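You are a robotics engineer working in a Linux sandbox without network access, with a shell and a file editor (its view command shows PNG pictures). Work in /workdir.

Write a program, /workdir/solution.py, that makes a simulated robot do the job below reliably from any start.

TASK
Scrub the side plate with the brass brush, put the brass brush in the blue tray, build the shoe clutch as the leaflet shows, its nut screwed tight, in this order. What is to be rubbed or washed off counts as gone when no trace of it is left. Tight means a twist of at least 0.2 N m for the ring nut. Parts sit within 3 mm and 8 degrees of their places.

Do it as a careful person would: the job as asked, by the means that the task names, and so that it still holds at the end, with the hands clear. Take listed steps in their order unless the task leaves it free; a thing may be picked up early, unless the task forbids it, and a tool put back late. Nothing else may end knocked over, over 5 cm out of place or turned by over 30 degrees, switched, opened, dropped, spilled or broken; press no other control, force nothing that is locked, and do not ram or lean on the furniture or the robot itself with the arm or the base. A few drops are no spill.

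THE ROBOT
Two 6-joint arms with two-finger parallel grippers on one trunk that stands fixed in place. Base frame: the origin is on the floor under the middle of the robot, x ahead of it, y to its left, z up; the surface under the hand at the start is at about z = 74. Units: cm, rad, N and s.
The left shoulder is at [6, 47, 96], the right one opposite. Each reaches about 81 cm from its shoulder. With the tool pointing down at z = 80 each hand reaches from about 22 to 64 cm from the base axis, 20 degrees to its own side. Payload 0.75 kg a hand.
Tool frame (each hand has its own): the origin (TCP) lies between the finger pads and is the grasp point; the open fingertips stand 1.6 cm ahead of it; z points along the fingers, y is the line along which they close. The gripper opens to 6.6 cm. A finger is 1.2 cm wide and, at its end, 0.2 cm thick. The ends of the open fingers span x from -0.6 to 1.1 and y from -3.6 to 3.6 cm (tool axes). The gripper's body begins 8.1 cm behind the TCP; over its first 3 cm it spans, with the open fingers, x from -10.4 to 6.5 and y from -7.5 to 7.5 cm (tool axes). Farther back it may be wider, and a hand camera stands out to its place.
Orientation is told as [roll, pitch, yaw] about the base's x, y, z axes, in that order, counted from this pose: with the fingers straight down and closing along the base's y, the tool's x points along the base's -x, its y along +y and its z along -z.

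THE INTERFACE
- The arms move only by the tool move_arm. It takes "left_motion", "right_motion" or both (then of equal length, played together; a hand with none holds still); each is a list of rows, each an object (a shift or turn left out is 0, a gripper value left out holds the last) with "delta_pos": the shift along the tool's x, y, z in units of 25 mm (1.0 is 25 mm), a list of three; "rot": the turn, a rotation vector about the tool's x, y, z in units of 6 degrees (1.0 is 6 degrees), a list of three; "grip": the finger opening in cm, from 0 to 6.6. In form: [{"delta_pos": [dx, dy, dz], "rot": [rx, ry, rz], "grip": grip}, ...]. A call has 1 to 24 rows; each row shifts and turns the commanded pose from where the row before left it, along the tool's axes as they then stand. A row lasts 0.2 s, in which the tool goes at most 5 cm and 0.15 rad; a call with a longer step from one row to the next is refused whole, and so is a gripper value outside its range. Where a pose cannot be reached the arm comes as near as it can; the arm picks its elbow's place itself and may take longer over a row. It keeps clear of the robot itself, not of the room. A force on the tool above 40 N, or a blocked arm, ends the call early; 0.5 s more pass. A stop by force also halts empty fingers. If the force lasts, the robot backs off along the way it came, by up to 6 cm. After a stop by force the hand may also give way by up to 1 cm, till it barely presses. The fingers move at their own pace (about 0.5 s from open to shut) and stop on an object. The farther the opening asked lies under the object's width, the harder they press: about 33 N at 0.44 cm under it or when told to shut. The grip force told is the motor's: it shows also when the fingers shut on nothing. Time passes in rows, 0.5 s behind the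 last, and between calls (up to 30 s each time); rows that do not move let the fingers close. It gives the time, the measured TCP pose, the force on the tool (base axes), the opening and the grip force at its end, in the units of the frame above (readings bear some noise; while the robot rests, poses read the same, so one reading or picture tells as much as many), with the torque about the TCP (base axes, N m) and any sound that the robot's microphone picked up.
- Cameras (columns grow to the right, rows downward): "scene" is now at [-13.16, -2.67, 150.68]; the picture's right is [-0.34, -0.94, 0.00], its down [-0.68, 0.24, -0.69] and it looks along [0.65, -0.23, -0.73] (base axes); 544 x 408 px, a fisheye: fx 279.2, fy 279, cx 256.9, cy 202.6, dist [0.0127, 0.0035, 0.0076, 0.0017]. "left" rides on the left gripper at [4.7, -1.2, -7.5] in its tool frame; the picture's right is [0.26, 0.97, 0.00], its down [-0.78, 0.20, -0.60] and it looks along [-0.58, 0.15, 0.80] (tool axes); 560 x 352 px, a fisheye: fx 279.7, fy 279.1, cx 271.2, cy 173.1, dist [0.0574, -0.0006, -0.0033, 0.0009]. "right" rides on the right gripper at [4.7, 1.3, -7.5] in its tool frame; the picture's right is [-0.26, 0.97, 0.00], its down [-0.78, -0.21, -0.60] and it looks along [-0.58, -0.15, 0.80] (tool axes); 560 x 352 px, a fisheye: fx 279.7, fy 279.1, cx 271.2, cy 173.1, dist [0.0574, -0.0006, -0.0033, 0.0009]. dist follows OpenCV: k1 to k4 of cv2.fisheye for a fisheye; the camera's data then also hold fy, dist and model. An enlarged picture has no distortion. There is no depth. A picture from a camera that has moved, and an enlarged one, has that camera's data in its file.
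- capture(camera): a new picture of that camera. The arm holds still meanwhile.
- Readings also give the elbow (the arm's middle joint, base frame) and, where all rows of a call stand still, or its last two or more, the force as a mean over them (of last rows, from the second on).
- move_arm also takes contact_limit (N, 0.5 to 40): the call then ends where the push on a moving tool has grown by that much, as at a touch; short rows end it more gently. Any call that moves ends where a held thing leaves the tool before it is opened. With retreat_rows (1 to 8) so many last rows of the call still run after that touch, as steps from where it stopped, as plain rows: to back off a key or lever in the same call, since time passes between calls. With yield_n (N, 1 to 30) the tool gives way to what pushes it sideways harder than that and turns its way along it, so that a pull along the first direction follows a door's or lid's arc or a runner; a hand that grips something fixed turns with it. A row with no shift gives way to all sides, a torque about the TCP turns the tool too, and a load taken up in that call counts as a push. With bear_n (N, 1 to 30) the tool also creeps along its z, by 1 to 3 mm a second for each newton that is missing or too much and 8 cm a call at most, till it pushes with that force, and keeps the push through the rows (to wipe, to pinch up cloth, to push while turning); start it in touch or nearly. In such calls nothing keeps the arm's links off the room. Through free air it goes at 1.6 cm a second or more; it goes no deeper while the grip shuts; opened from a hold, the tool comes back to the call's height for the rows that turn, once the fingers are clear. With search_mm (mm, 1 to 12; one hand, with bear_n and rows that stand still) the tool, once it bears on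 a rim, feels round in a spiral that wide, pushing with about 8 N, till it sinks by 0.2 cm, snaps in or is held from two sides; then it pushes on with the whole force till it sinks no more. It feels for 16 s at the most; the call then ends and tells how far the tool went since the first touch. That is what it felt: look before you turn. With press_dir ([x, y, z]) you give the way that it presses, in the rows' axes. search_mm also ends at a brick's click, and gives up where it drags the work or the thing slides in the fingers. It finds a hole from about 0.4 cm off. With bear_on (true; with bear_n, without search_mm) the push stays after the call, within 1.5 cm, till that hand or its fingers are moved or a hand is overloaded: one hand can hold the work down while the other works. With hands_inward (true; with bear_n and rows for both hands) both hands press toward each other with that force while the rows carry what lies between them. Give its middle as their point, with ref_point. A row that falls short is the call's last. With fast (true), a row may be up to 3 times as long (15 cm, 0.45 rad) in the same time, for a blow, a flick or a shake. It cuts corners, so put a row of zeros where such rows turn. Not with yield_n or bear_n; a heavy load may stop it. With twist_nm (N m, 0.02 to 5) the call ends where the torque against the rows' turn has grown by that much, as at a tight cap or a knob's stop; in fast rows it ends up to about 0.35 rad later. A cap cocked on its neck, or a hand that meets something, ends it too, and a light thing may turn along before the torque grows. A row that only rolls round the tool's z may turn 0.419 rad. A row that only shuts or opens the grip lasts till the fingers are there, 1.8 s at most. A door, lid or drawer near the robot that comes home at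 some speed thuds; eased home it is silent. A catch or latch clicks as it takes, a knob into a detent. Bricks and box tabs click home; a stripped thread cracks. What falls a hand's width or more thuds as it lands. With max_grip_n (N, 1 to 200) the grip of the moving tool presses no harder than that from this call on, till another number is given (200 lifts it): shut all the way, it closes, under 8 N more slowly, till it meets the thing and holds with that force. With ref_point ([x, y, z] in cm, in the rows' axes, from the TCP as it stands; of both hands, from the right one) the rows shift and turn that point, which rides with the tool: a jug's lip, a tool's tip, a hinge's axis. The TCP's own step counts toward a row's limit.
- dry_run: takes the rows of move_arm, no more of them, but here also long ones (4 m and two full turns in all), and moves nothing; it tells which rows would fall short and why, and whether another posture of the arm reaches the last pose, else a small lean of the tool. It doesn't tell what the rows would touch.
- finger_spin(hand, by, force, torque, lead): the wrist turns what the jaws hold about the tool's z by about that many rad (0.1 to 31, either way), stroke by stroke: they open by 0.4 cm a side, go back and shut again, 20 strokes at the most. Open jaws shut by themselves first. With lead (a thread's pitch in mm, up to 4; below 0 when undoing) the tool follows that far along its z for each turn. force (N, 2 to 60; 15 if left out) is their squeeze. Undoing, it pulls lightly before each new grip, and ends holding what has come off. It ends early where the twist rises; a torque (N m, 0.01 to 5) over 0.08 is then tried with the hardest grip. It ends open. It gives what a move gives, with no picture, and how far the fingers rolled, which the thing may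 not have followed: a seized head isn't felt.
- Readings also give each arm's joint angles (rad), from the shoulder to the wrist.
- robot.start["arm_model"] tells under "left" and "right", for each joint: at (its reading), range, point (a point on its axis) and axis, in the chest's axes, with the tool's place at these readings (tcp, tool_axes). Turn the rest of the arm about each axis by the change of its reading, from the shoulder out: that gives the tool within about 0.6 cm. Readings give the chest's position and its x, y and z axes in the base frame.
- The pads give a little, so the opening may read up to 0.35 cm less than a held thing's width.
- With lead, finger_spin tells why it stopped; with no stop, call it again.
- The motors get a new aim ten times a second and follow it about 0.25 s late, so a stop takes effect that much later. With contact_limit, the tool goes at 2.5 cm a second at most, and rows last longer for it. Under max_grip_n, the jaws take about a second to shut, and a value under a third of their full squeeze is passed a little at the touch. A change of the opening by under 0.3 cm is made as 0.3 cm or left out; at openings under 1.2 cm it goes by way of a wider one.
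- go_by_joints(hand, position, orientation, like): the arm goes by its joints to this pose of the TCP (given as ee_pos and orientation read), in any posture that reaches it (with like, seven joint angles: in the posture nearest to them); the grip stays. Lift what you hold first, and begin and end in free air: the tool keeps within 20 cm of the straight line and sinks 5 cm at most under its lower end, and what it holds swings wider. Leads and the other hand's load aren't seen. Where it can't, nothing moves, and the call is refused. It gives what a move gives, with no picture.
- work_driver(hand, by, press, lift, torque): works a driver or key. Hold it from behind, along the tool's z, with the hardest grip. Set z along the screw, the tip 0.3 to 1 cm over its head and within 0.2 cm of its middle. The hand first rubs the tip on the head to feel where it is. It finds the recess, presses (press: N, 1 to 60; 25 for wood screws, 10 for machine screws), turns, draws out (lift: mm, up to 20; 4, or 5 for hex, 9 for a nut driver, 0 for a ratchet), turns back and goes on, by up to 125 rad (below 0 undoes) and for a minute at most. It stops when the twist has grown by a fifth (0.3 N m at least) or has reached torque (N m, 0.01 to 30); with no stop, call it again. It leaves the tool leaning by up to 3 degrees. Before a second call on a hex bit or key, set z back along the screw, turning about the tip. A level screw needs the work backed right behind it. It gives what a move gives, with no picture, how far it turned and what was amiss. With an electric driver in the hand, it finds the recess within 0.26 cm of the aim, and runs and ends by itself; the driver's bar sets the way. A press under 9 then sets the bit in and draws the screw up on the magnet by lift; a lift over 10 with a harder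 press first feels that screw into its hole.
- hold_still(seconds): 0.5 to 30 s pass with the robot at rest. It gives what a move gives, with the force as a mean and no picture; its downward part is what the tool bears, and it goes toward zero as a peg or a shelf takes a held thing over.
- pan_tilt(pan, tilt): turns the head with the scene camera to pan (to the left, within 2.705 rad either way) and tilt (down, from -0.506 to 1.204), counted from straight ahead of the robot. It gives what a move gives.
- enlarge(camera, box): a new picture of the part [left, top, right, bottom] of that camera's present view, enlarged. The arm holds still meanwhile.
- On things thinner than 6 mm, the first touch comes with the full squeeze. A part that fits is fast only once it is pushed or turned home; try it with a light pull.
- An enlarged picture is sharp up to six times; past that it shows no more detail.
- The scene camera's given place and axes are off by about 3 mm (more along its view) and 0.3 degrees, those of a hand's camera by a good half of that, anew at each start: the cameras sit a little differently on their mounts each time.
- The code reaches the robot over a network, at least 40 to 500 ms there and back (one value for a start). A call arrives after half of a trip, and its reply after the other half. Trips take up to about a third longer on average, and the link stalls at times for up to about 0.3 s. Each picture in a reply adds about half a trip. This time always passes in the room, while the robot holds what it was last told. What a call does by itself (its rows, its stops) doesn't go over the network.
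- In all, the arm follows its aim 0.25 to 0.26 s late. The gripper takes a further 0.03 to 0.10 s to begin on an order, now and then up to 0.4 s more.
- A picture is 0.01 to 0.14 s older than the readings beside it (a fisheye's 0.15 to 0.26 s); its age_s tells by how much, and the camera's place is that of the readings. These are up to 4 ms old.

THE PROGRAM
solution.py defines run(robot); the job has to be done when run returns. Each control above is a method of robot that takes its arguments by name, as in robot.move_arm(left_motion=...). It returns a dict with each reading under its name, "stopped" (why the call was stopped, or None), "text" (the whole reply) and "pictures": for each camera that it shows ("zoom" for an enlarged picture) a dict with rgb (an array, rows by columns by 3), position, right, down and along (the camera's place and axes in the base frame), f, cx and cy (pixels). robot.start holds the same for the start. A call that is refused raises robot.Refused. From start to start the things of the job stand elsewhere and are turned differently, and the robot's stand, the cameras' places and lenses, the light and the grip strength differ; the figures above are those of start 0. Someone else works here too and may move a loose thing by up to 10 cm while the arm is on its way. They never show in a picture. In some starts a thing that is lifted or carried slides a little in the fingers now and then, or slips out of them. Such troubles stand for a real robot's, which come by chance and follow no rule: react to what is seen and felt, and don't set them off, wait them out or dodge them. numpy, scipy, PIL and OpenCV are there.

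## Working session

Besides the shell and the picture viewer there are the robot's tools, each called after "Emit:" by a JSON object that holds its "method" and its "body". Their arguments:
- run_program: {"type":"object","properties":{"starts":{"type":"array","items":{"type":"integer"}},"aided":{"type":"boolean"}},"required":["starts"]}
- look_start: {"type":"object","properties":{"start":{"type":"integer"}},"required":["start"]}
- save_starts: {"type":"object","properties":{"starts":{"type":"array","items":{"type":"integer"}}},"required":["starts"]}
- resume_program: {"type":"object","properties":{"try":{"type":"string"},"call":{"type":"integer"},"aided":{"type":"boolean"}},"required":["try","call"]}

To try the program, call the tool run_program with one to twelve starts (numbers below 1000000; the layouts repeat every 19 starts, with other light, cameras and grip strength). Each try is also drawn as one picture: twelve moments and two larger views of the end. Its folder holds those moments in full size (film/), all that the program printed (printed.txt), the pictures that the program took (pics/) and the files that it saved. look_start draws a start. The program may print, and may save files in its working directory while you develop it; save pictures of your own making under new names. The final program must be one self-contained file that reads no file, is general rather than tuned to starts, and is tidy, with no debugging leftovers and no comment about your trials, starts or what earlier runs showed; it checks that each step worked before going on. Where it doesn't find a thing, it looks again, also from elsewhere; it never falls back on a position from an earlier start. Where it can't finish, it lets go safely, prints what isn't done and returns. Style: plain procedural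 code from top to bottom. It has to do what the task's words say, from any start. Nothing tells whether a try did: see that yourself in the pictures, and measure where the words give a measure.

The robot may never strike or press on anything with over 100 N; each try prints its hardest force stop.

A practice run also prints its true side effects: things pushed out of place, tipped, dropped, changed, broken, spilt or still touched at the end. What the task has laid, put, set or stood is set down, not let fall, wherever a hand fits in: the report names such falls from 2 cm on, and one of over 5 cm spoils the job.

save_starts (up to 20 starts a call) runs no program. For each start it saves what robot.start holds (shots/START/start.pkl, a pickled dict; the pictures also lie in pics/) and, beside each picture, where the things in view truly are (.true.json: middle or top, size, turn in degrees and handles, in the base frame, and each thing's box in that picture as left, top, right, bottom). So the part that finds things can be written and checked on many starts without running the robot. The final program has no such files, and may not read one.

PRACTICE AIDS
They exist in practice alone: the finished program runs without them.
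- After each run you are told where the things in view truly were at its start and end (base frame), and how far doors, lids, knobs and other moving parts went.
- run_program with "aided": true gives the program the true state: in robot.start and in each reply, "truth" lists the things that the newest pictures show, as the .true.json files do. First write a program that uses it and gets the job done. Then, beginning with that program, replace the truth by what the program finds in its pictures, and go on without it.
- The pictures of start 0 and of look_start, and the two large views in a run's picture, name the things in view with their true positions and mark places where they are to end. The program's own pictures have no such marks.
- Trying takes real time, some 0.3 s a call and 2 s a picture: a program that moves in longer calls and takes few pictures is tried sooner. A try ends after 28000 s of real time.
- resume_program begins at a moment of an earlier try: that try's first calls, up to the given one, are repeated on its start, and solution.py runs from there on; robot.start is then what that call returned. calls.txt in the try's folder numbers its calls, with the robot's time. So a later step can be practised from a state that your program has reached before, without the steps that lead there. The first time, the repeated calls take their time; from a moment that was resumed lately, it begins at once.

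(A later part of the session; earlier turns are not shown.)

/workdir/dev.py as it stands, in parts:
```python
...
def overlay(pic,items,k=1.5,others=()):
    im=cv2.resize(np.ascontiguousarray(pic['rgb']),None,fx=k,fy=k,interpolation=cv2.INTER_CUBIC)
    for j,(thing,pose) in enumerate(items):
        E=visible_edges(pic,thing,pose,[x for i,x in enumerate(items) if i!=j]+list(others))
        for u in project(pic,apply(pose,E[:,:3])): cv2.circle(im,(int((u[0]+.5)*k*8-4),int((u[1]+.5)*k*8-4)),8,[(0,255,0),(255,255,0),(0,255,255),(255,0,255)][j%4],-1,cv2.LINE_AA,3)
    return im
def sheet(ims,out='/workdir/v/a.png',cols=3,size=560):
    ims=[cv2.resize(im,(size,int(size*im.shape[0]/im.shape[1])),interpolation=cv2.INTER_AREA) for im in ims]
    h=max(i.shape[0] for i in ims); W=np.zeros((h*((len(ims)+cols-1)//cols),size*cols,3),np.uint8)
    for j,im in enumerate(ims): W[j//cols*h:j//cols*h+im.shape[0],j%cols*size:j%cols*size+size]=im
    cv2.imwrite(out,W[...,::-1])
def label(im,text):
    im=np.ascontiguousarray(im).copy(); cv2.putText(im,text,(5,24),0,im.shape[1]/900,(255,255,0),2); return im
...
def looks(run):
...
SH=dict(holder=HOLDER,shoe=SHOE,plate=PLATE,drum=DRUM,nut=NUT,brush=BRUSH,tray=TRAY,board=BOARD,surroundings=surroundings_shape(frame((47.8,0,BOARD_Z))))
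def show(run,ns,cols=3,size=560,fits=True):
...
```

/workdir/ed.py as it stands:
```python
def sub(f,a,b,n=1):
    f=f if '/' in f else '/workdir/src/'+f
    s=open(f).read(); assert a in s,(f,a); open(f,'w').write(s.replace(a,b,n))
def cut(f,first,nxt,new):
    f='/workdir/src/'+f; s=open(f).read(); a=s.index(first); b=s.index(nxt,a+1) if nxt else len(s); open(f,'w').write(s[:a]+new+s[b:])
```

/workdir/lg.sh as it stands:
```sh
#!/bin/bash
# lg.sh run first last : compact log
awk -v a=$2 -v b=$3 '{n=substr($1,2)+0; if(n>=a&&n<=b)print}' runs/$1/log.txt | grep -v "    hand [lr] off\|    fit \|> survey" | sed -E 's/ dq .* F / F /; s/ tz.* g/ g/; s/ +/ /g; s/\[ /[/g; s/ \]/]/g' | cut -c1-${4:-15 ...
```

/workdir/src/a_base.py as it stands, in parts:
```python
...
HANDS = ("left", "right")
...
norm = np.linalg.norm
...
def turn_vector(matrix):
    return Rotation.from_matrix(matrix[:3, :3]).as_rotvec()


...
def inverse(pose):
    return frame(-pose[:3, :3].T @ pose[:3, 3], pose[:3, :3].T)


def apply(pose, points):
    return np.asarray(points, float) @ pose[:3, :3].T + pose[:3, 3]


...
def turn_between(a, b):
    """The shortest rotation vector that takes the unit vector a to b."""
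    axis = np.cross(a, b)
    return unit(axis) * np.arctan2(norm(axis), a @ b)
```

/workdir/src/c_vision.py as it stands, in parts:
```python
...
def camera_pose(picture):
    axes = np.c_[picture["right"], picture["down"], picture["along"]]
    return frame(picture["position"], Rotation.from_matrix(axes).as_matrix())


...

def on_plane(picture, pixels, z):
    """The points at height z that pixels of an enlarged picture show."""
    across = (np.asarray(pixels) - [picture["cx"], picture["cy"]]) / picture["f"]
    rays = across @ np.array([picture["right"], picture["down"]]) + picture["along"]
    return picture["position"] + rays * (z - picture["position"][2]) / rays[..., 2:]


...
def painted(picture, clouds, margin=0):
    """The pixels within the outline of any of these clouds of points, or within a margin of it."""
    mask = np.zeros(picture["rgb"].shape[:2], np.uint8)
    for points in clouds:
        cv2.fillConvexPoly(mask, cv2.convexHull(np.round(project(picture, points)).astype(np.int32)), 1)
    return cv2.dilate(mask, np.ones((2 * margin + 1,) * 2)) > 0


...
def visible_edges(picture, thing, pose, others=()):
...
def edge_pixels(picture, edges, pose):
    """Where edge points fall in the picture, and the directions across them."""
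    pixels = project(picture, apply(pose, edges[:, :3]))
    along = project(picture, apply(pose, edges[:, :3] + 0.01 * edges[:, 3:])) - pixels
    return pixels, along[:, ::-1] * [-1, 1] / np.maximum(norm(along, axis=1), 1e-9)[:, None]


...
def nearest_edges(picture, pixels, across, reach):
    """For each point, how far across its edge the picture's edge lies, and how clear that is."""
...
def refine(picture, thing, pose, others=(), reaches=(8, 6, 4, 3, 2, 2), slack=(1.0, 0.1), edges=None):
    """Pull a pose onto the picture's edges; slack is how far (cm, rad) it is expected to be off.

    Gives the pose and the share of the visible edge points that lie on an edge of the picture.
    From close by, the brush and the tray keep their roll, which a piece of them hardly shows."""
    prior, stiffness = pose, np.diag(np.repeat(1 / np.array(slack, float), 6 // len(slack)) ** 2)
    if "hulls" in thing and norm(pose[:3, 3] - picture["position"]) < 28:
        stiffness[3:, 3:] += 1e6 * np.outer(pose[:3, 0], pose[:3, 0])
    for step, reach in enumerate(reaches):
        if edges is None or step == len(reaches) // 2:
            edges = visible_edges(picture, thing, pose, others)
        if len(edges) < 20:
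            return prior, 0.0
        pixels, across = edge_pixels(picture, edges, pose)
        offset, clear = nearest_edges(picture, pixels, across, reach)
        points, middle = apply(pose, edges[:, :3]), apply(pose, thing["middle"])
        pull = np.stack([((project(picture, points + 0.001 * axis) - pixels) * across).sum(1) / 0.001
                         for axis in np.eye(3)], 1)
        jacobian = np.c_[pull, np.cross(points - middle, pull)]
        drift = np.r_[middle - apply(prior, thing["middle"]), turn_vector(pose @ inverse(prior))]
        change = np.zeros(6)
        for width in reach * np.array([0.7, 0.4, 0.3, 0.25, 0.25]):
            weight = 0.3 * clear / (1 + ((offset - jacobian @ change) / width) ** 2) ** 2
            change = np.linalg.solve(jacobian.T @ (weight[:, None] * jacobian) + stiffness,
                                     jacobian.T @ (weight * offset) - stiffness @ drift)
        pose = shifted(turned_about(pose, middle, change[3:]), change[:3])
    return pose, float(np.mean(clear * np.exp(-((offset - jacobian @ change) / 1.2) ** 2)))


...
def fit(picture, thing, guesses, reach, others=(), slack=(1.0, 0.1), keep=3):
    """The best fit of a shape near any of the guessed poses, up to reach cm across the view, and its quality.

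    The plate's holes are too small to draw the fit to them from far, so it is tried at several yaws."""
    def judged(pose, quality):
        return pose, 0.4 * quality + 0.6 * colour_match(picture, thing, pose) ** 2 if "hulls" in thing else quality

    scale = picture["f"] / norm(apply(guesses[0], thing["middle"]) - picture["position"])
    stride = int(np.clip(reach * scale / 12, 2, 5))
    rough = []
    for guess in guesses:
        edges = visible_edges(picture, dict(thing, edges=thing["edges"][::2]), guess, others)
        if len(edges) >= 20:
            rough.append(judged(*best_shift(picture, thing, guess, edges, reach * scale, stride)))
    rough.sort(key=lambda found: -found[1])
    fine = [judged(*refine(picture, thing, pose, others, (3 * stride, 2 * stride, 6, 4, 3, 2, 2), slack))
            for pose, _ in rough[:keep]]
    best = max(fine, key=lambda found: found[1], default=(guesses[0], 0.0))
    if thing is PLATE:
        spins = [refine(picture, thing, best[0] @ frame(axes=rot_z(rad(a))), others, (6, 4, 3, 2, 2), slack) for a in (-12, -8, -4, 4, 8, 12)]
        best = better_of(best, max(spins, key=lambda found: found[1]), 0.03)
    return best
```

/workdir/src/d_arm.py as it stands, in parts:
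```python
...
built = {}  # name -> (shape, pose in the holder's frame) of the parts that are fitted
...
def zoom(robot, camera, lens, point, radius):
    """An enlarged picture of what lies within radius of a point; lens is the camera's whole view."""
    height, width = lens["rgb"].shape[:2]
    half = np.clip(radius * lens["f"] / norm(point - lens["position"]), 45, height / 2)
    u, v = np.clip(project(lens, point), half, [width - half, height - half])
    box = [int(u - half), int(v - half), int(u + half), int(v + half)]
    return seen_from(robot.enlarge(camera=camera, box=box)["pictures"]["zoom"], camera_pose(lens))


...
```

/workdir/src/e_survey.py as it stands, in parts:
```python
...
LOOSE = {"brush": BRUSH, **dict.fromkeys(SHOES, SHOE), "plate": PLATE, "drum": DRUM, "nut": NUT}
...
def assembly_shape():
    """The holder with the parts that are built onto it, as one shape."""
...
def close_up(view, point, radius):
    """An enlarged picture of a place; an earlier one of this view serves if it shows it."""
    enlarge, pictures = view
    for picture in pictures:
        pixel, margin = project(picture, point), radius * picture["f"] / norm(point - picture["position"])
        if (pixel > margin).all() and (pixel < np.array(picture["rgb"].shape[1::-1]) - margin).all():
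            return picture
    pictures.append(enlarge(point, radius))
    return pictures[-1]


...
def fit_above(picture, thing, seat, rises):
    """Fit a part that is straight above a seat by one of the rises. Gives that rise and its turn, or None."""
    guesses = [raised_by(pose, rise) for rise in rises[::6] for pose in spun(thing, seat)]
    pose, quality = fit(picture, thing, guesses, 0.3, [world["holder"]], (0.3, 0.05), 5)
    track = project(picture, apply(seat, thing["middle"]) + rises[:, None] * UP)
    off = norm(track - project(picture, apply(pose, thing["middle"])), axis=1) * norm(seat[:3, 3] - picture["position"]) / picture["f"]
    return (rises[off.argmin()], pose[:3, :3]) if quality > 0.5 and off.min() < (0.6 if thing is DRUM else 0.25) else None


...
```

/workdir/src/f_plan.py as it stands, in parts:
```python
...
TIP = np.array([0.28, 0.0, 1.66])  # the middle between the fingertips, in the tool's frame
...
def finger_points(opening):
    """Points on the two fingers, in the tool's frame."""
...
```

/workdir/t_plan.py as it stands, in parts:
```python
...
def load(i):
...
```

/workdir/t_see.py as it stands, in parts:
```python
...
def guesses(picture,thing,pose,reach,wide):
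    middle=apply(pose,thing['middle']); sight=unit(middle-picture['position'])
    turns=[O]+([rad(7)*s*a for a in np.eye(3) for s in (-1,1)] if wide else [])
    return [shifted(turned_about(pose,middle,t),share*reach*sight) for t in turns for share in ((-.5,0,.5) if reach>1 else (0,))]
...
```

```bash
cd /workdir; ./lg.sh 019_start128 423 436 260 | head -40;  python3 -c "
from dev import *
L=looks('019_start128')
ns=[n for n in L if 424<n<436]
print(ns)
for n in ns: print(n,[(t['name'],t.get('centre'),t.get('yaw'),t.get('tilt')) for t in L[n]['truth'] if 'nut' in t['name']])
show('019_start128',ns,cols=3,size=480)
"; tail -12 runs/019_start128/printed.txt | cut -c1-400
```

```text
[423 647] ===== fit_next_part
[423 647] fit_nut
[423 647] plan_move nut 2.5
[423 647] -> plan_move left merit 1.26 p29>p60f to [53.08 -1.75 85.6] yaw -109 goal True cpu5.1
[423 647] take left nut
[423 647] reach_for left nut
[425 661] move l 24 to [32.66 13.65 80.4] by [4.99 -30.27 -17.83] err [-0.08 0.17 -0.89] F [-9. 10. 2.] w4.30 e1.18 s-6 g0.0 
[427 664] move l 2 to [31.71 14.1 78.32] by [-0.88 0.28 -0.78] err [0.18 -0.16 0.34] F [10. -8. -6.] w4.30 e1.30 s-8 g0.1 
[429 666] move l 2 to [30.48 13.76 76.44] by [-1.41 -0.18 -2.27] err [-0.17 0.05 -0.16] F [-8. 8. 3.] w4.30 e1.25 s-8 g0.1 
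[431 669] move l 2 to [30.59 13.93 76.44] by [0.29 0.12 0.21] err [0.04 -0.01 -0.04] F [10. -9. -7.] w4.30 e1.32 s-8 g0.0 
[434 674] ! move_arm stopped in row 7 (left hand): the held thing left the tool; the commanded pose is now the measured one heard: thud, thud
[434 674] move l 6 to [30.61 13.93 79.06] by [0. 0. 2.5] err [-0.19 0.1 -0.34] F [-0. 0. 1.] w0.00 e1.34 s-8 g18.4 STOP
[434 674] take FAILED the nut has slipped out of the left hand
[434 674] fit_nut FAILED the nut has slipped out of the left hand
[434 674] FAILED STEP fit_next_part Failed('the nut has slipped out of the left hand')
[434 674] free_hand left
[434 674] let_go left 0.8
[436 677] move l 3 to [32.21 14.4 82.21] by [1.81 0.31 3.48] err [-0. 0.28 0.01] F [1. -2. -7.] w0.81 e1.27 s-8 g0.2 
[436 677] free_hand right
[426, 428, 430, 432]
426 [('ring nut', [30.4, 13.5, 75.4], -90.0, 90)]
428 [('ring nut', [30.4, 13.5, 75.4], -90.0, 90)]
430 [('ring nut', [30.4, 13.5, 75.4], -90.0, 90)]
432 [('ring nut', [30.4, 13.5, 75.4], -90.0, 90)]
Trouble: the nut is nowhere to be seen
Trouble: the nut is nowhere to be seen
Trouble: the nut is nowhere to be seen
Trouble: the nut is nowhere to be seen
Trouble: the nut is nowhere to be seen
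Trouble: the nut is nowhere to be seen
Trouble: the nut is nowhere to be seen
Trouble: the nut is nowhere to be seen
Trouble: the nut is nowhere to be seen
Trouble: the nut is nowhere to be seen
Trouble: the nut is nowhere to be seen
Not done: fitting the parts, screwing the nut tight.
```

View /workdir/v/a.png

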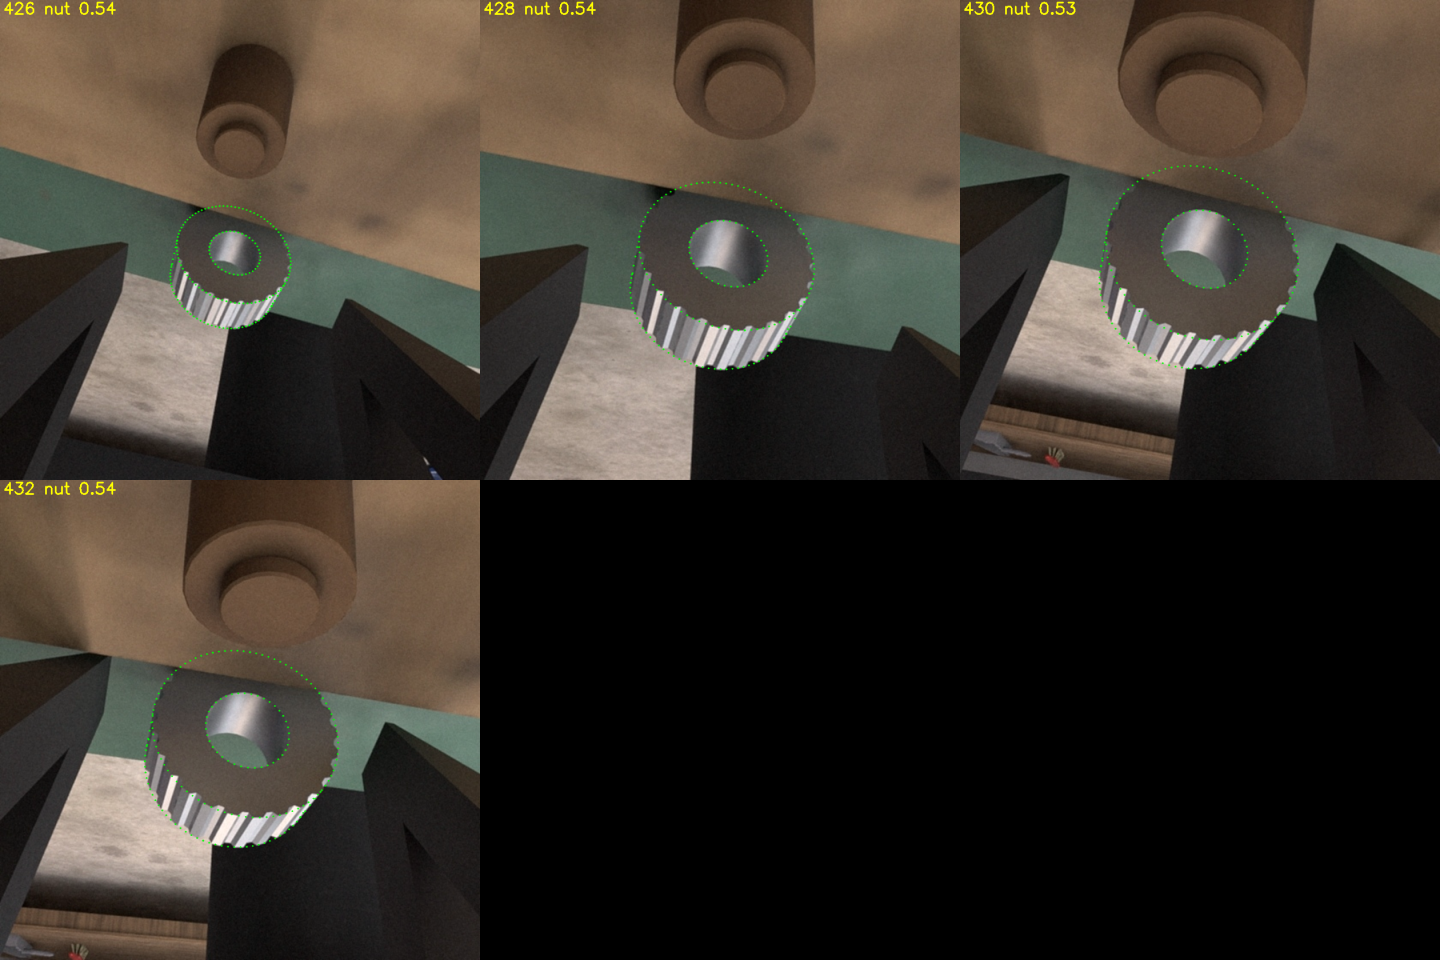

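```bash
cd /workdir; ls runs/019_start128 | head -20; sed -n '430,437p' runs/019_start128/calls.txt | cut -c1-300; ls runs | awk -F_start '{ if ($2%19==14) print }'; for r in $(ls runs | awk -F_start '{ if ($2%19==14) print }'); do echo == $r; grep -h "plan_move nut" -A1 runs/$r/log.txt 2>/dev/null | grep -e "->" | cut -c1-140 | head -5; grep -h "nut" runs/$r/printed.txt | head -3; done
```

```text
calls.txt
film
film.png
log.txt
looks.pkl
pics
printed.txt
solution.py
430 666.8 s enlarge
431 669.1 s move_arm
432 669.4 s enlarge
433 672.0 s move_arm
434 674.5 s move_arm
435 675.6 s move_arm
436 677.2 s move_arm
437 680.6 s move_arm
007_start14
010_start14
011_start33
014_start52
017_start90
019_start128
== 007_start14
== 010_start14
Not done: fitting the parts, screwing the nut tight.
== 011_start33
[234 468]    -> plan_move left merit 1.26 p31f>p60 to [53.85 -2.46 84.4 ] yaw 71 goal True cpu4.2
[253 494]    -> plan_move left merit 1.26 p29>p60f to [53.89 -2.44 85.6 ] yaw -109 goal True cpu4.1
== 014_start52
[395 613]    -> plan_move left merit 1.26 p33f>p60 to [53.66 -1.92 84.4 ] yaw 81 goal True cpu4.7
[404 634]    -> plan_move left merit 1.26 p30>p60f to [53.66 -1.92 85.6 ] yaw -119 goal True cpu4.7
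[447 702]    -> plan_move right merit 0.29 p40f>p51 to [ 35.49 -11.48  76.59] yaw -120 goal False cpu2.9
[463 742]    -> plan_move right merit 1.35 p50f>p40 to [53.66 -1.93 84.4 ] yaw 111 goal True cpu3.0
[471 758]    -> plan_move right merit 1.25 p52>p40f to [53.65 -1.92 84.4 ] yaw 111 goal True cpu2.9
Trouble: the nut lies 0.0 cm beside and -1.1 cm above its seat
== 017_start90
[351 488]    -> plan_move left merit 1.26 p32>p60f to [53.44 -2.19 85.6 ] yaw -110 goal True cpu4.5
== 019_start128
[423 647]    -> plan_move left merit 1.26 p29>p60f to [53.08 -1.75 85.6 ] yaw -109 goal True cpu5.1
Trouble: the nut has slipped out of the left hand
Trouble: the nut is nowhere to be seen
Trouble: the nut is nowhere to be seen
```

```bash
cd /workdir; cat > t_slip.py <<'EOF'
import glob,re,os
# every lost load in the recent batches: what move it happened in
for f in sorted(glob.glob('runs/01[4-9]_*/log.txt')):
    ls=open(f).read().split('\n'); out=[]
    for i,l in enumerate(ls):
        if 'held thing left' in l:
            nxt=[x for x in ls[i:i+14] if 'slipped' in x]
            mv=ls[i+1]
            m=re.search(r'to \[(.*?)\] by \[(.*?)\]',mv)
            row=re.search(r'row (\d+)',l)
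            out.append((l.split(']')[0][1:], nxt[0].split('the ')[1].split(' has')[0] if nxt else '?', row and row.group(1), mv.split()[4] if m else '', m and ' '.join(m.group(2).split()), 'thud' in l))
    for o in out: print(f.split('/')[1],*o)
EOF
python3 t_slip.py
```

```text
014_start38 27 28 brush 7 19 7.59 37.52 -0.56 False
014_start41 192 314 shoe 1 4 33 1.11 11.79 0.51 False
014_start41 210 336 shoe 1 7 6 0. 0. 2.5 False
014_start41 321 495 shoe 3 12 16 12.61 13.52 8.47 False
014_start44 711 894 shoe 3 7 6 0. 0. 2.5 False
014_start44 730 915 shoe 3 1 2 -0.2 0.12 -0.44 False
014_start44 779 969 ? 1 6 0. 0. 2.5 False
014_start47 26 34 brush 10 15 -22.05 14.68 5.02 False
014_start49 361 600 plate 7 6 0. 0. 2.5 False
014_start49 438 720 drum 9 8 0. 0. 4. False
014_start55 1131 1346 plate 5 8 0.74 0.09 -1.08 False
014_start56 167 267 shoe 1 6 8 -7.29 6.02 0.6 False
014_start56 219 323 shoe 3 7 6 0. 0. 2.5 False
016_start60 265 483 plate 7 6 0. 0. 2.5 False
016_start61 184 321 shoe 2 6 5 6.44 8.96 8.08 False
016_start65 415 676 plate 3 6 0. 0. 2.5 False
016_start65 433 699 plate 4 6 0. 0. 2.5 False
016_start70 366 614 plate 6 6 0. 0. 2.5 False
016_start72 424 559 plate 4 6 0. 0. 2.5 False
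016_start74 300 451 plate 7 6 0. 0. 2.5 False
017_start78 195 339 shoe 1 7 6 0. 0. 2.5 False
017_start78 214 363 shoe 1 9 21 -3.68 3.67 -0.02 False
017_start79 197 315 shoe 1 5 5 -0.51 -0.14 -0.87 False
017_start79 646 888 shoe 1 1 46 -6.7 8.15 -4.23 True
017_start81 651 1079 ? 14 15 0.72 -0.76 0.42 False
017_start81 658 1090 ? 9 15 0.68 -0.71 0.26 False
017_start81 663 1099 ? 9 15 0.77 -0.9 0.42 False
017_start81 678 1126 ? 14 15 0.67 -0.64 0.4 False
017_start81 714 1180 ? 9 15 0.81 -0.71 0.28 False
017_start81 725 1198 ? 9 15 0.82 -0.86 0.4 False
017_start81 732 1210 ? 14 15 0.75 -0.54 0.28 False
017_start81 739 1221 ? 14 15 0.72 -0.58 0.33 False
017_start81 746 1234 ? 15 15 0.66 -0.15 0.36 False
017_start81 755 1248 ? 13 14 0.73 -0.44 0.31 False
017_start81 766 1263 ? 13 14 0.76 -0.6 0.29 False
017_start81 775 1276 ? 14 14 0.69 -0.47 0.32 False
017_start81 782 1288 ? 14 14 0.7 -0.44 0.33 False
017_start81 793 1303 ? 14 14 0.69 -0.26 0.4 False
017_start81 800 1316 ? 14 14 0.77 -0.46 0.29 False
017_start81 807 1328 ? 15 14 0.69 -0.45 0.36 False
017_start81 814 1340 ? 15 14 0.71 -0.55 0.27 False
017_start81 821 1352 ? 15 14 0.71 -0.42 0.36 False
017_start81 832 1368 ? 14 13 0.7 -0.49 0.34 False
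017_start81 839 1380 ? 13 13 0.66 -0.36 0.34 False
017_start81 846 1392 ? 14 13 0.74 -0.68 0.27 False
017_start93 192 294 ? 1 6 0. 0. 2.5 False
018_start103 152 315 brush 7 6 0. 0. 2.5 False
018_start103 970 1591 drum 9 8 0. 0. 4. False
018_start107 304 505 plate 7 6 0. 0. 2.5 False
018_start99 289 476 shoe 1 5 21 8.64 -1.12 0.32 False
019_start115 163 310 ? 7 6 0. 0. 2.5 False
019_start116 297 408 plate 6 6 0. 0. 2.5 False
019_start118 193 290 shoe 2 21 20 -5.78 11.16 -0.09 False
019_start118 339 458 drum 5 10 -5.72 18.31 11.08 False
019_start120 295 484 shoe 1 7 6 0. 0. 2.5 False
019_start120 383 602 plate 7 13 17.95 -18.26 9.59 False
019_start123 447 629 nut 6 5 -0.3 -0.14 -0.48 False
019_start128 151 274 shoe 1 5 20 -1.31 11.62 8.41 False
019_start128 227 377 shoe 2 1 6 2.64 1.92 1.52 False
019_start128 434 674 nut 7 6 0. 0. 2.5 True
```

```bash
cd /workdir; cat t_state.py; cat > t_inhand.py <<'EOF'
from dev import *
import sys
# jumps of the in-hand pose between consecutive looks, from the records
for f in sorted(glob.glob('runs/01[6-9]_*/looks.pkl')):
    run=f.split('/')[1]; recs=[]; fh=open(f,'rb')
    while True:
        try: r=pickle.load(fh)
        except EOFError: break
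        if 'pic' in r: recs.append((r['n'],r['camera'],r['state']['arms'],r['truth']))
    last={}
    for n,cam,A,tr in recs:
        for h in HANDS:
            nm=A[h]['holds']
            if not nm: last.pop(h,None); continue
            P=A[h]['in_hand']
            if h in last and last[h][0]==nm:
                th=LOOSE[nm]; P0=last[h][1]; g=apply(inverse(P0),TIP)
                d=apply(P,g)-TIP; r=np.degrees(turn_vector(P@inverse(P0)))
                if th['period']==0: r=np.degrees(turn_between(P0[:3,2],P[:3,2]))
                if (norm(d)>0.45 or norm(r)>10) and nm not in('brush','drum'): print(run,last[h][2],nm,h[0],'d',d,'r',r.round(0))
            last[h]=(nm,P,n)
EOF
python3 t_inhand.py > v/inhand.txt; wc -l v/inhand.txt; grep nut v/inhand.txt
```

```text
from dev import *
import dev
def restore(run,n):
    L=looks(run); n=max(k for k in L if k<=n); st=L[n]['state']
    world.clear(); built.clear(); arms.clear(); arms.update(st['arms'])
    built.update({k:(SH[t],p) for k,(t,p) in st['built'].items()})
    world.update({k:(SH[t],p) for k,(t,p) in st['world'].items()}); world['holder']=(assembly_shape(),pose_of('holder')); world['surroundings']=(surroundings_shape(pose_of('board')),pose_of('board'))
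    for a in arms.values(): a['tried']=[]
    return L
def explain(name,goals,grasps,rise,top=3):
    F=goal_options(name,goals,grasps,rise,HANDS); G=grasps.get('pose_at_goal',grasps['pose'])
    for h in HANDS:
        e,g=F[h]; print(h,'offset',arms[h]['offset'],'twist',np.degrees(turn_vector(arms[h]['twist'])).round(1))
        here=grasp_ease(h,name,pose_of(name),grasps)
        for k in np.argsort(grasps['cost']-e)[:top]:
            T=goals[g[k]]@G[k]; f,b=hand_gaps(T[None],grasps['width'][k]+.15,things_near(O,np.inf,but=[name]))
            print(f"  k{k} goal{g[k]} ease {e[k]:.2f} here {here[k]:.2f} cost {grasps['cost'][k]:.2f} reach {reach_ease(h,name,T,rise):.2f} p{np.degrees(np.arccos(-T[2,2])):.0f} fing {f[0]:.2f} body {b[0]:.1f}",*[joints_for(h,as_read(h,x))[[1,2,4]] for x in (T,raised_by(T,rise),backed_off(T,4.5))])
51 v/inhand.txt
017_start83 453 nut l d [-0.55 -0.03 -0.3 ] r [ 3.  3. -4.]
017_start83 457 nut l d [0.29 0.15 0.34] r [ 1.  2. -2.]
017_start83 463 nut l d [ 0.52 -0.18 -0.01] r [-8. -7. 11.]
017_start90 360 nut l d [-0.57  0.03 -0.96] r [ -62. -131. -107.]
018_start107 399 nut l d [-1.2   0.06 -1.13] r [ 3. 12. -3.]
018_start107 402 nut l d [0.89 0.17 1.41] r [ -3. -11.   3.]
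019_start120 496 nut r d [-1.1   0.35 -1.  ] r [-1. 13.  1.]
019_start120 498 nut r d [ 0.34 -0.01 -0.  ] r [-8.  6. 11.]
019_start120 502 nut r d [-0.33 -0.96 -2.19] r [  8. -16.  -5.]
019_start120 504 nut r d [-0.58  0.43 -0.09] r [-2.  4.  1.]
019_start120 506 nut r d [ 0.61 -0.16  0.17] r [-0.  3. -0.]
019_start120 510 nut r d [0.68 0.12 0.15] r [-10.  -7.  12.]
019_start121 399 nut l d [-0.3  -0.6  -2.91] r [ 9. 24. -4.]
019_start121 419 nut r d [-2.33 -0.23 -1.11] r [-5. 17.  4.]
019_start121 429 nut r d [0.73 0.3  0.79] r [  7. -23.  -5.]
019_start123 429 nut r d [-1.8   0.65 -0.76] r [-5. 17.  3.]
019_start123 431 nut r d [-0.2  -0.64 -0.33] r [ 0.  5. -1.]
019_start123 443 nut r d [-0.35  0.37 -0.06] r [-0. -2.  1.]
019_start125 380 nut l d [-0.39 -0.27 -1.21] r [ 1.  7. -2.]
019_start125 388 nut l d [0.38 0.27 0.73] r [ 2. -3. -3.]
019_start125 390 nut l d [-0.26 -0.59  0.09] r [-2. -1.  3.]
019_start125 392 nut l d [0.54 0.3  0.23] r [ 1. 10. -2.]
019_start125 394 nut l d [-0.18  0.01 -0.89] r [ -1. -10.   2.]
019_start125 397 nut l d [ 0.09 -0.31 -0.32] r [-0.  0.  0.]
019_start125 402 nut l d [-0.34  0.84 -0.74] r [-1. -5.  2.]
019_start125 404 nut l d [ 0.38 -0.09 -0.9 ] r [-2. -1.  3.]
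019_start125 406 nut l d [-0.28  0.42 -0.55] r [-2. -2.  4.]
019_start125 410 nut l d [-1.08  0.21 -0.23] r [-2. -9.  7.]
019_start125 415 nut l d [1.54 0.24 0.1 ] r [-1.  6. -3.]
019_start125 421 nut l d [ 0.43  0.08 -0.86] r [-5.  3.  5.]
019_start125 432 nut l d [0.46 0.36 0.15] r [-7.  3.  6.]
019_start125 434 nut l d [1.06 0.61 0.21] r [-8.  5.  5.]
019_start125 436 nut l d [0.7  0.34 2.  ] r [-22.  22. -11.]
```

```bash
cd /workdir; diff <(cat src_bak12/g_hands.py) src/g_hands.py; cat > t_multi.py <<'EOF'
from dev import *
import sys
ims=[]
for run,ns in eval(sys.argv[1]):
    L=looks(run)
    for n in ns:
        r=L[n]; best={}
        for nm,p,q in r['fits']:
            if q>=best.get(nm,(0,0))[1] and nm!='holder': best[nm]=(p,q)
        first=[f for f in r['fits'] if f[0]!='holder'][0]
        ims.append(label(overlay(r['pic'],[(SH[nm],p) for nm,(p,q) in best.items()]),f"{run[4:]} {n} first {first[2]:.2f} "+" ".join(f"{nm} {q:.2f}" for nm,(p,q) in best.items())))
sheet(ims,cols=3,size=480)
EOF
python3 t_multi.py "[('019_start121',[399,419]),('019_start123',[429]),('019_start125',[380,388]),('018_start107',[399]),('017_start83',[453,463]),('017_start90',[360])]"
```

```text
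58,59c58,59
<         guesses = [turned_about(arm["in_hand"], TIP, rad([0, swing, spin]))
<                    for swing in range(-36, 37, 9) for spin in ((0,) if thing is BRUSH else (-10, 0, 10))]
---
>         askew = [(0, 0)] + [(0, -10), (0, 10)] * (thing is not BRUSH) + [(-20, 0), (20, 0)] * (thing is SHOE)
>         guesses = [turned_about(arm["in_hand"], TIP, rad([roll, swing, spin])) for swing in range(-36, 37, 9) for roll, spin in askew]
```

View /workdir/v/a.png

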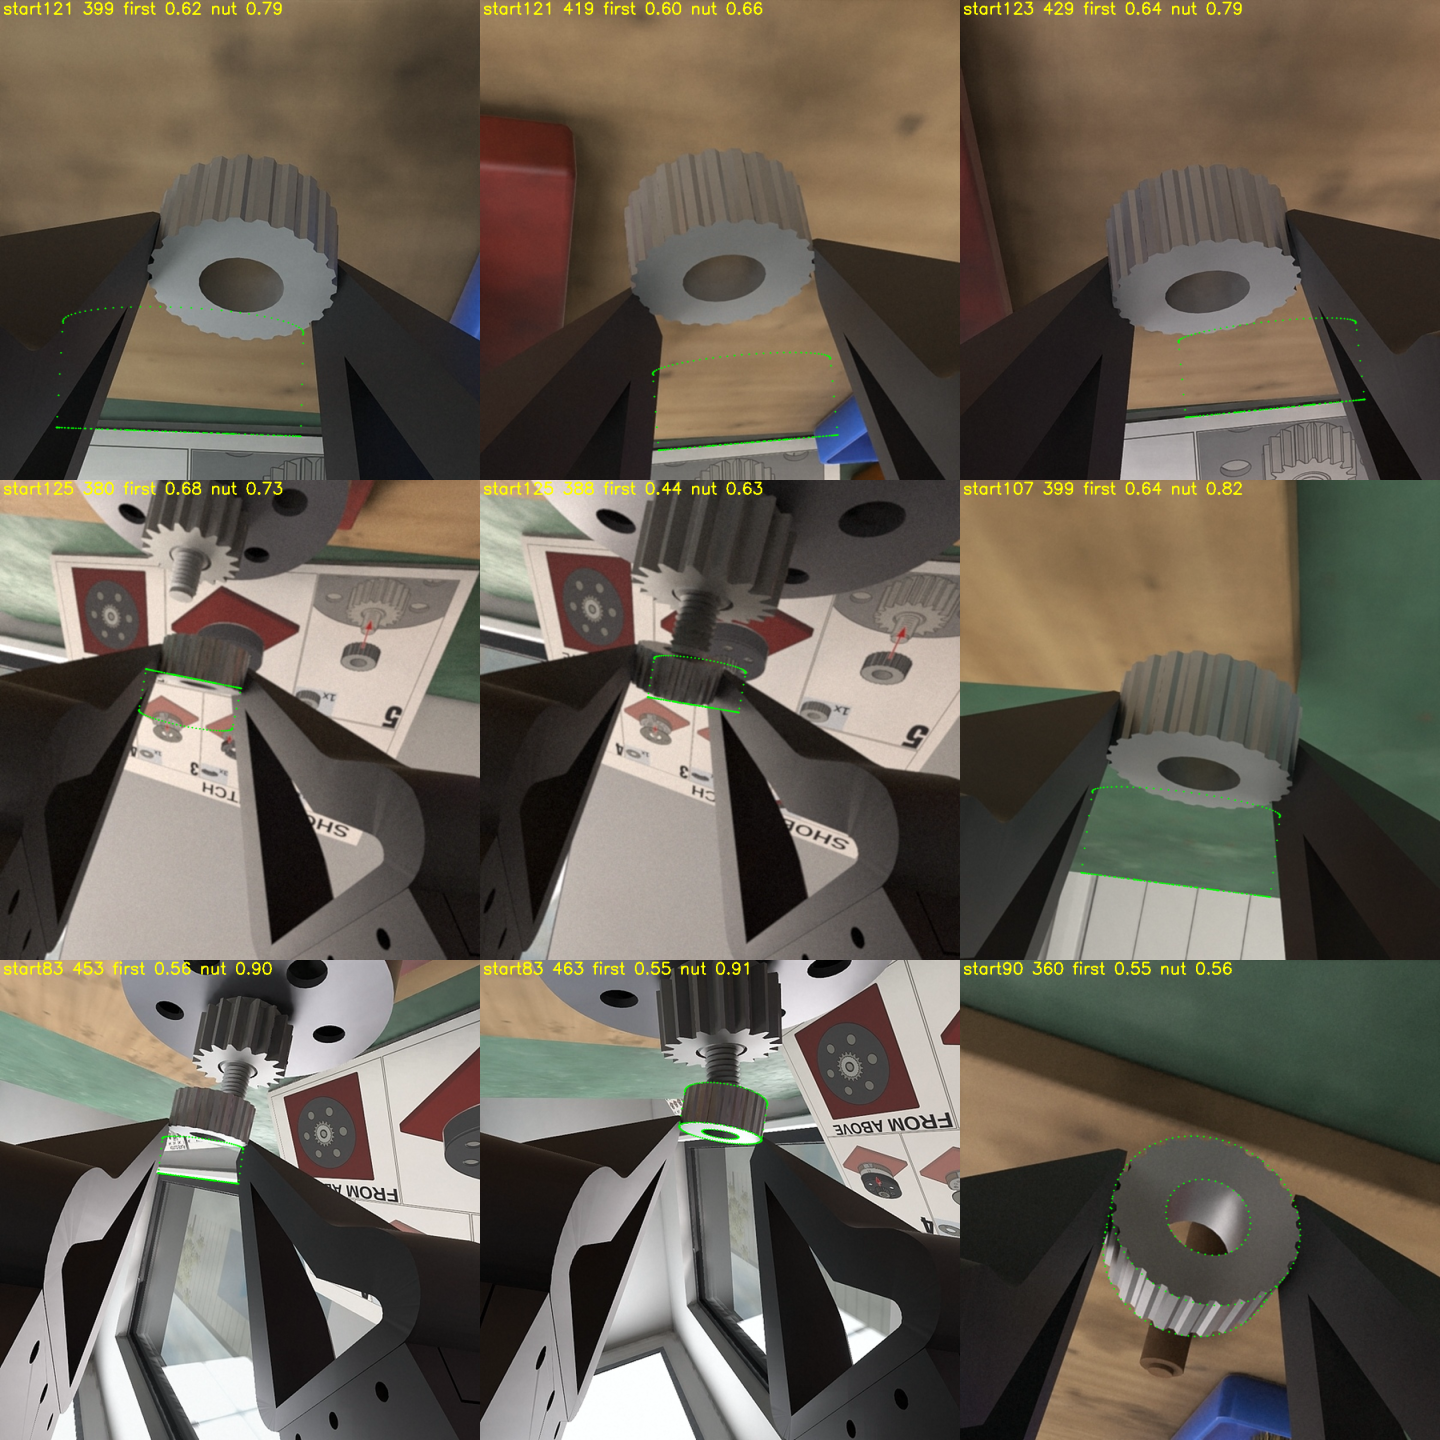

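```bash
cd /workdir; cp -r src src_bak13; python3 - <<'EOF'
from ed import *
sub('src/c_vision.py','''    return pose, float(np.mean(clear * np.exp(-((offset - jacobian @ change) / 1.2) ** 2)))
''','''    _, cell, crowd = np.unique(np.round(pixels / (0.12 * pixels_per_cm(picture, middle))) @ [1, 1j], return_inverse=True, return_counts=True)
    return pose, float(np.average(clear * np.exp(-((offset - jacobian @ change) / 1.2) ** 2), weights=1 / crowd[cell]))
''')
sub('src/c_vision.py','''    Gives the pose and the share of the visible edge points that lie on an edge of the picture.
''','''    Gives the pose and the share of the visible edge points that lie on an edge of the picture; points that coincide count once.
''')
sub('src/c_vision.py','''def on_plane(''','''def pixels_per_cm(picture, point):
    return picture["f"] / norm(point - picture["position"])


def on_plane(''')
sub('src/c_vision.py','''    scale = picture["f"] / norm(apply(guesses[0], thing["middle"]) - picture["position"])
''','''    scale = pixels_per_cm(picture, apply(guesses[0], thing["middle"]))
''')
sub('src/d_arm.py','''radius * lens["f"] / norm(point - lens["position"])''','''radius * pixels_per_cm(lens, point)''')
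sub('src/e_survey.py','''radius * picture["f"] / norm(point - picture["position"])''','''radius * pixels_per_cm(picture, point)''')
sub('src/e_survey.py''',''' * norm(seat[:3, 3] - picture["position"]) / picture["f"]''',''' / pixels_per_cm(picture, seat[:3, 3])''')
EOF
cat > t_q.py <<'EOF'
from dev import *
import collections
# how the quality of recorded good fits changes when coinciding points count once
def both(picture,thing,pose,others):
    edges=visible_edges(picture,thing,pose,others)
    if len(edges)<20: return None
    pixels,across=edge_pixels(picture,edges,pose); offset,clear=nearest_edges(picture,pixels,across,2)
    s=clear*np.exp(-(offset/1.2)**2)
    _,cell,crowd=np.unique(np.round(pixels/(0.12*pixels_per_cm(picture,apply(pose,thing['middle']))))@[1,1j],return_inverse=True,return_counts=True)
    return s.mean(),np.average(s,weights=1/crowd[cell])
D=collections.defaultdict(list)
for run in ('019_start120','019_start121','019_start128','019_start125','018_start107','017_start83'):
    L=looks(run)
    for n,r in L.items():
        st=r['state']; built.clear(); built.update({k:(SH[t],p) for k,(t,p) in st['built'].items()})
        best={}
        for nm,p,q in r['fits']:
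            if q>=best.get(nm,(0,0))[1]: best[nm]=(p,q)
        pic=dict(r['pic']); pic.pop('mask',None)
        if r['camera']!='scene':
            a=st['arms'][r['camera']]; T=camera_pose(pic)@inverse(a['mount']); pic['mask']=painted(pic,apply(T,finger_points(a['width'])),4)
        for nm,(p,q) in best.items():
            if q<0.4: continue
            held=r['camera']!='scene' and (st['arms'][r['camera']]['holds'] or '').startswith(nm)
            b=both(pic,assembly_shape() if nm=='holder' else SH[nm],p,[])
            if b: D[nm,'head' if r['camera']=='scene' else 'held' if held else 'hand'].append(b)
for k,v in sorted(D.items()):
    v=np.array(v); d=v[:,1]-v[:,0]; print(k,len(v),'q',np.median(v[:,0]).round(2),'diff pct',np.percentile(d,[0,5,50,95,100]).round(3))
EOF
python3 t_q.py
```

```text
('board', 'head') 6 q 0.86 diff pct [0. 0. 0. 0. 0.]
('brush', 'hand') 51 q 0.62 diff pct [-0.05 -0.04 -0.01  0.01  0.02]
('brush', 'head') 105 q 0.68 diff pct [-0.   -0.    0.    0.01  0.02]
('brush', 'held') 129 q 0.61 diff pct [-0.05 -0.03  0.    0.02  0.03]
('drum', 'hand') 93 q 0.69 diff pct [-0.04 -0.01  0.01  0.04  0.06]
('drum', 'head') 42 q 0.91 diff pct [-0.01 -0.01 -0.    0.    0.  ]
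('drum', 'held') 6 q 0.78 diff pct [-0.01 -0.01  0.    0.03  0.04]
('holder', 'hand') 661 q 0.65 diff pct [-0.03 -0.01  0.    0.02  0.04]
('holder', 'head') 105 q 0.73 diff pct [-0.01 -0.01  0.    0.01  0.01]
('nut', 'hand') 176 q 0.71 diff pct [-0.11 -0.03 -0.    0.02  0.04]
('nut', 'head') 103 q 0.71 diff pct [-0.16 -0.14  0.    0.11  0.12]
('nut', 'held') 88 q 0.77 diff pct [-0.26 -0.25 -0.04  0.01  0.03]
('plate', 'hand') 130 q 0.7 diff pct [-0.01 -0.    0.01  0.02  0.04]
('plate', 'head') 58 q 0.82 diff pct [-0.01 -0.01 -0.01  0.01  0.02]
('plate', 'held') 59 q 0.84 diff pct [-0.01 -0.    0.    0.01  0.01]
('shoe', 'hand') 149 q 0.86 diff pct [-0.02 -0.01  0.    0.02  0.03]
('shoe', 'head') 50 q 0.89 diff pct [-0.   -0.    0.    0.01  0.02]
('shoe', 'held') 238 q 0.82 diff pct [-0.05 -0.01  0.    0.02  0.06]
('tray', 'hand') 6 q 0.58 diff pct [0. 0. 0. 0. 0.]
('tray', 'head') 105 q 0.7 diff pct [0. 0. 0. 0. 0.]
```

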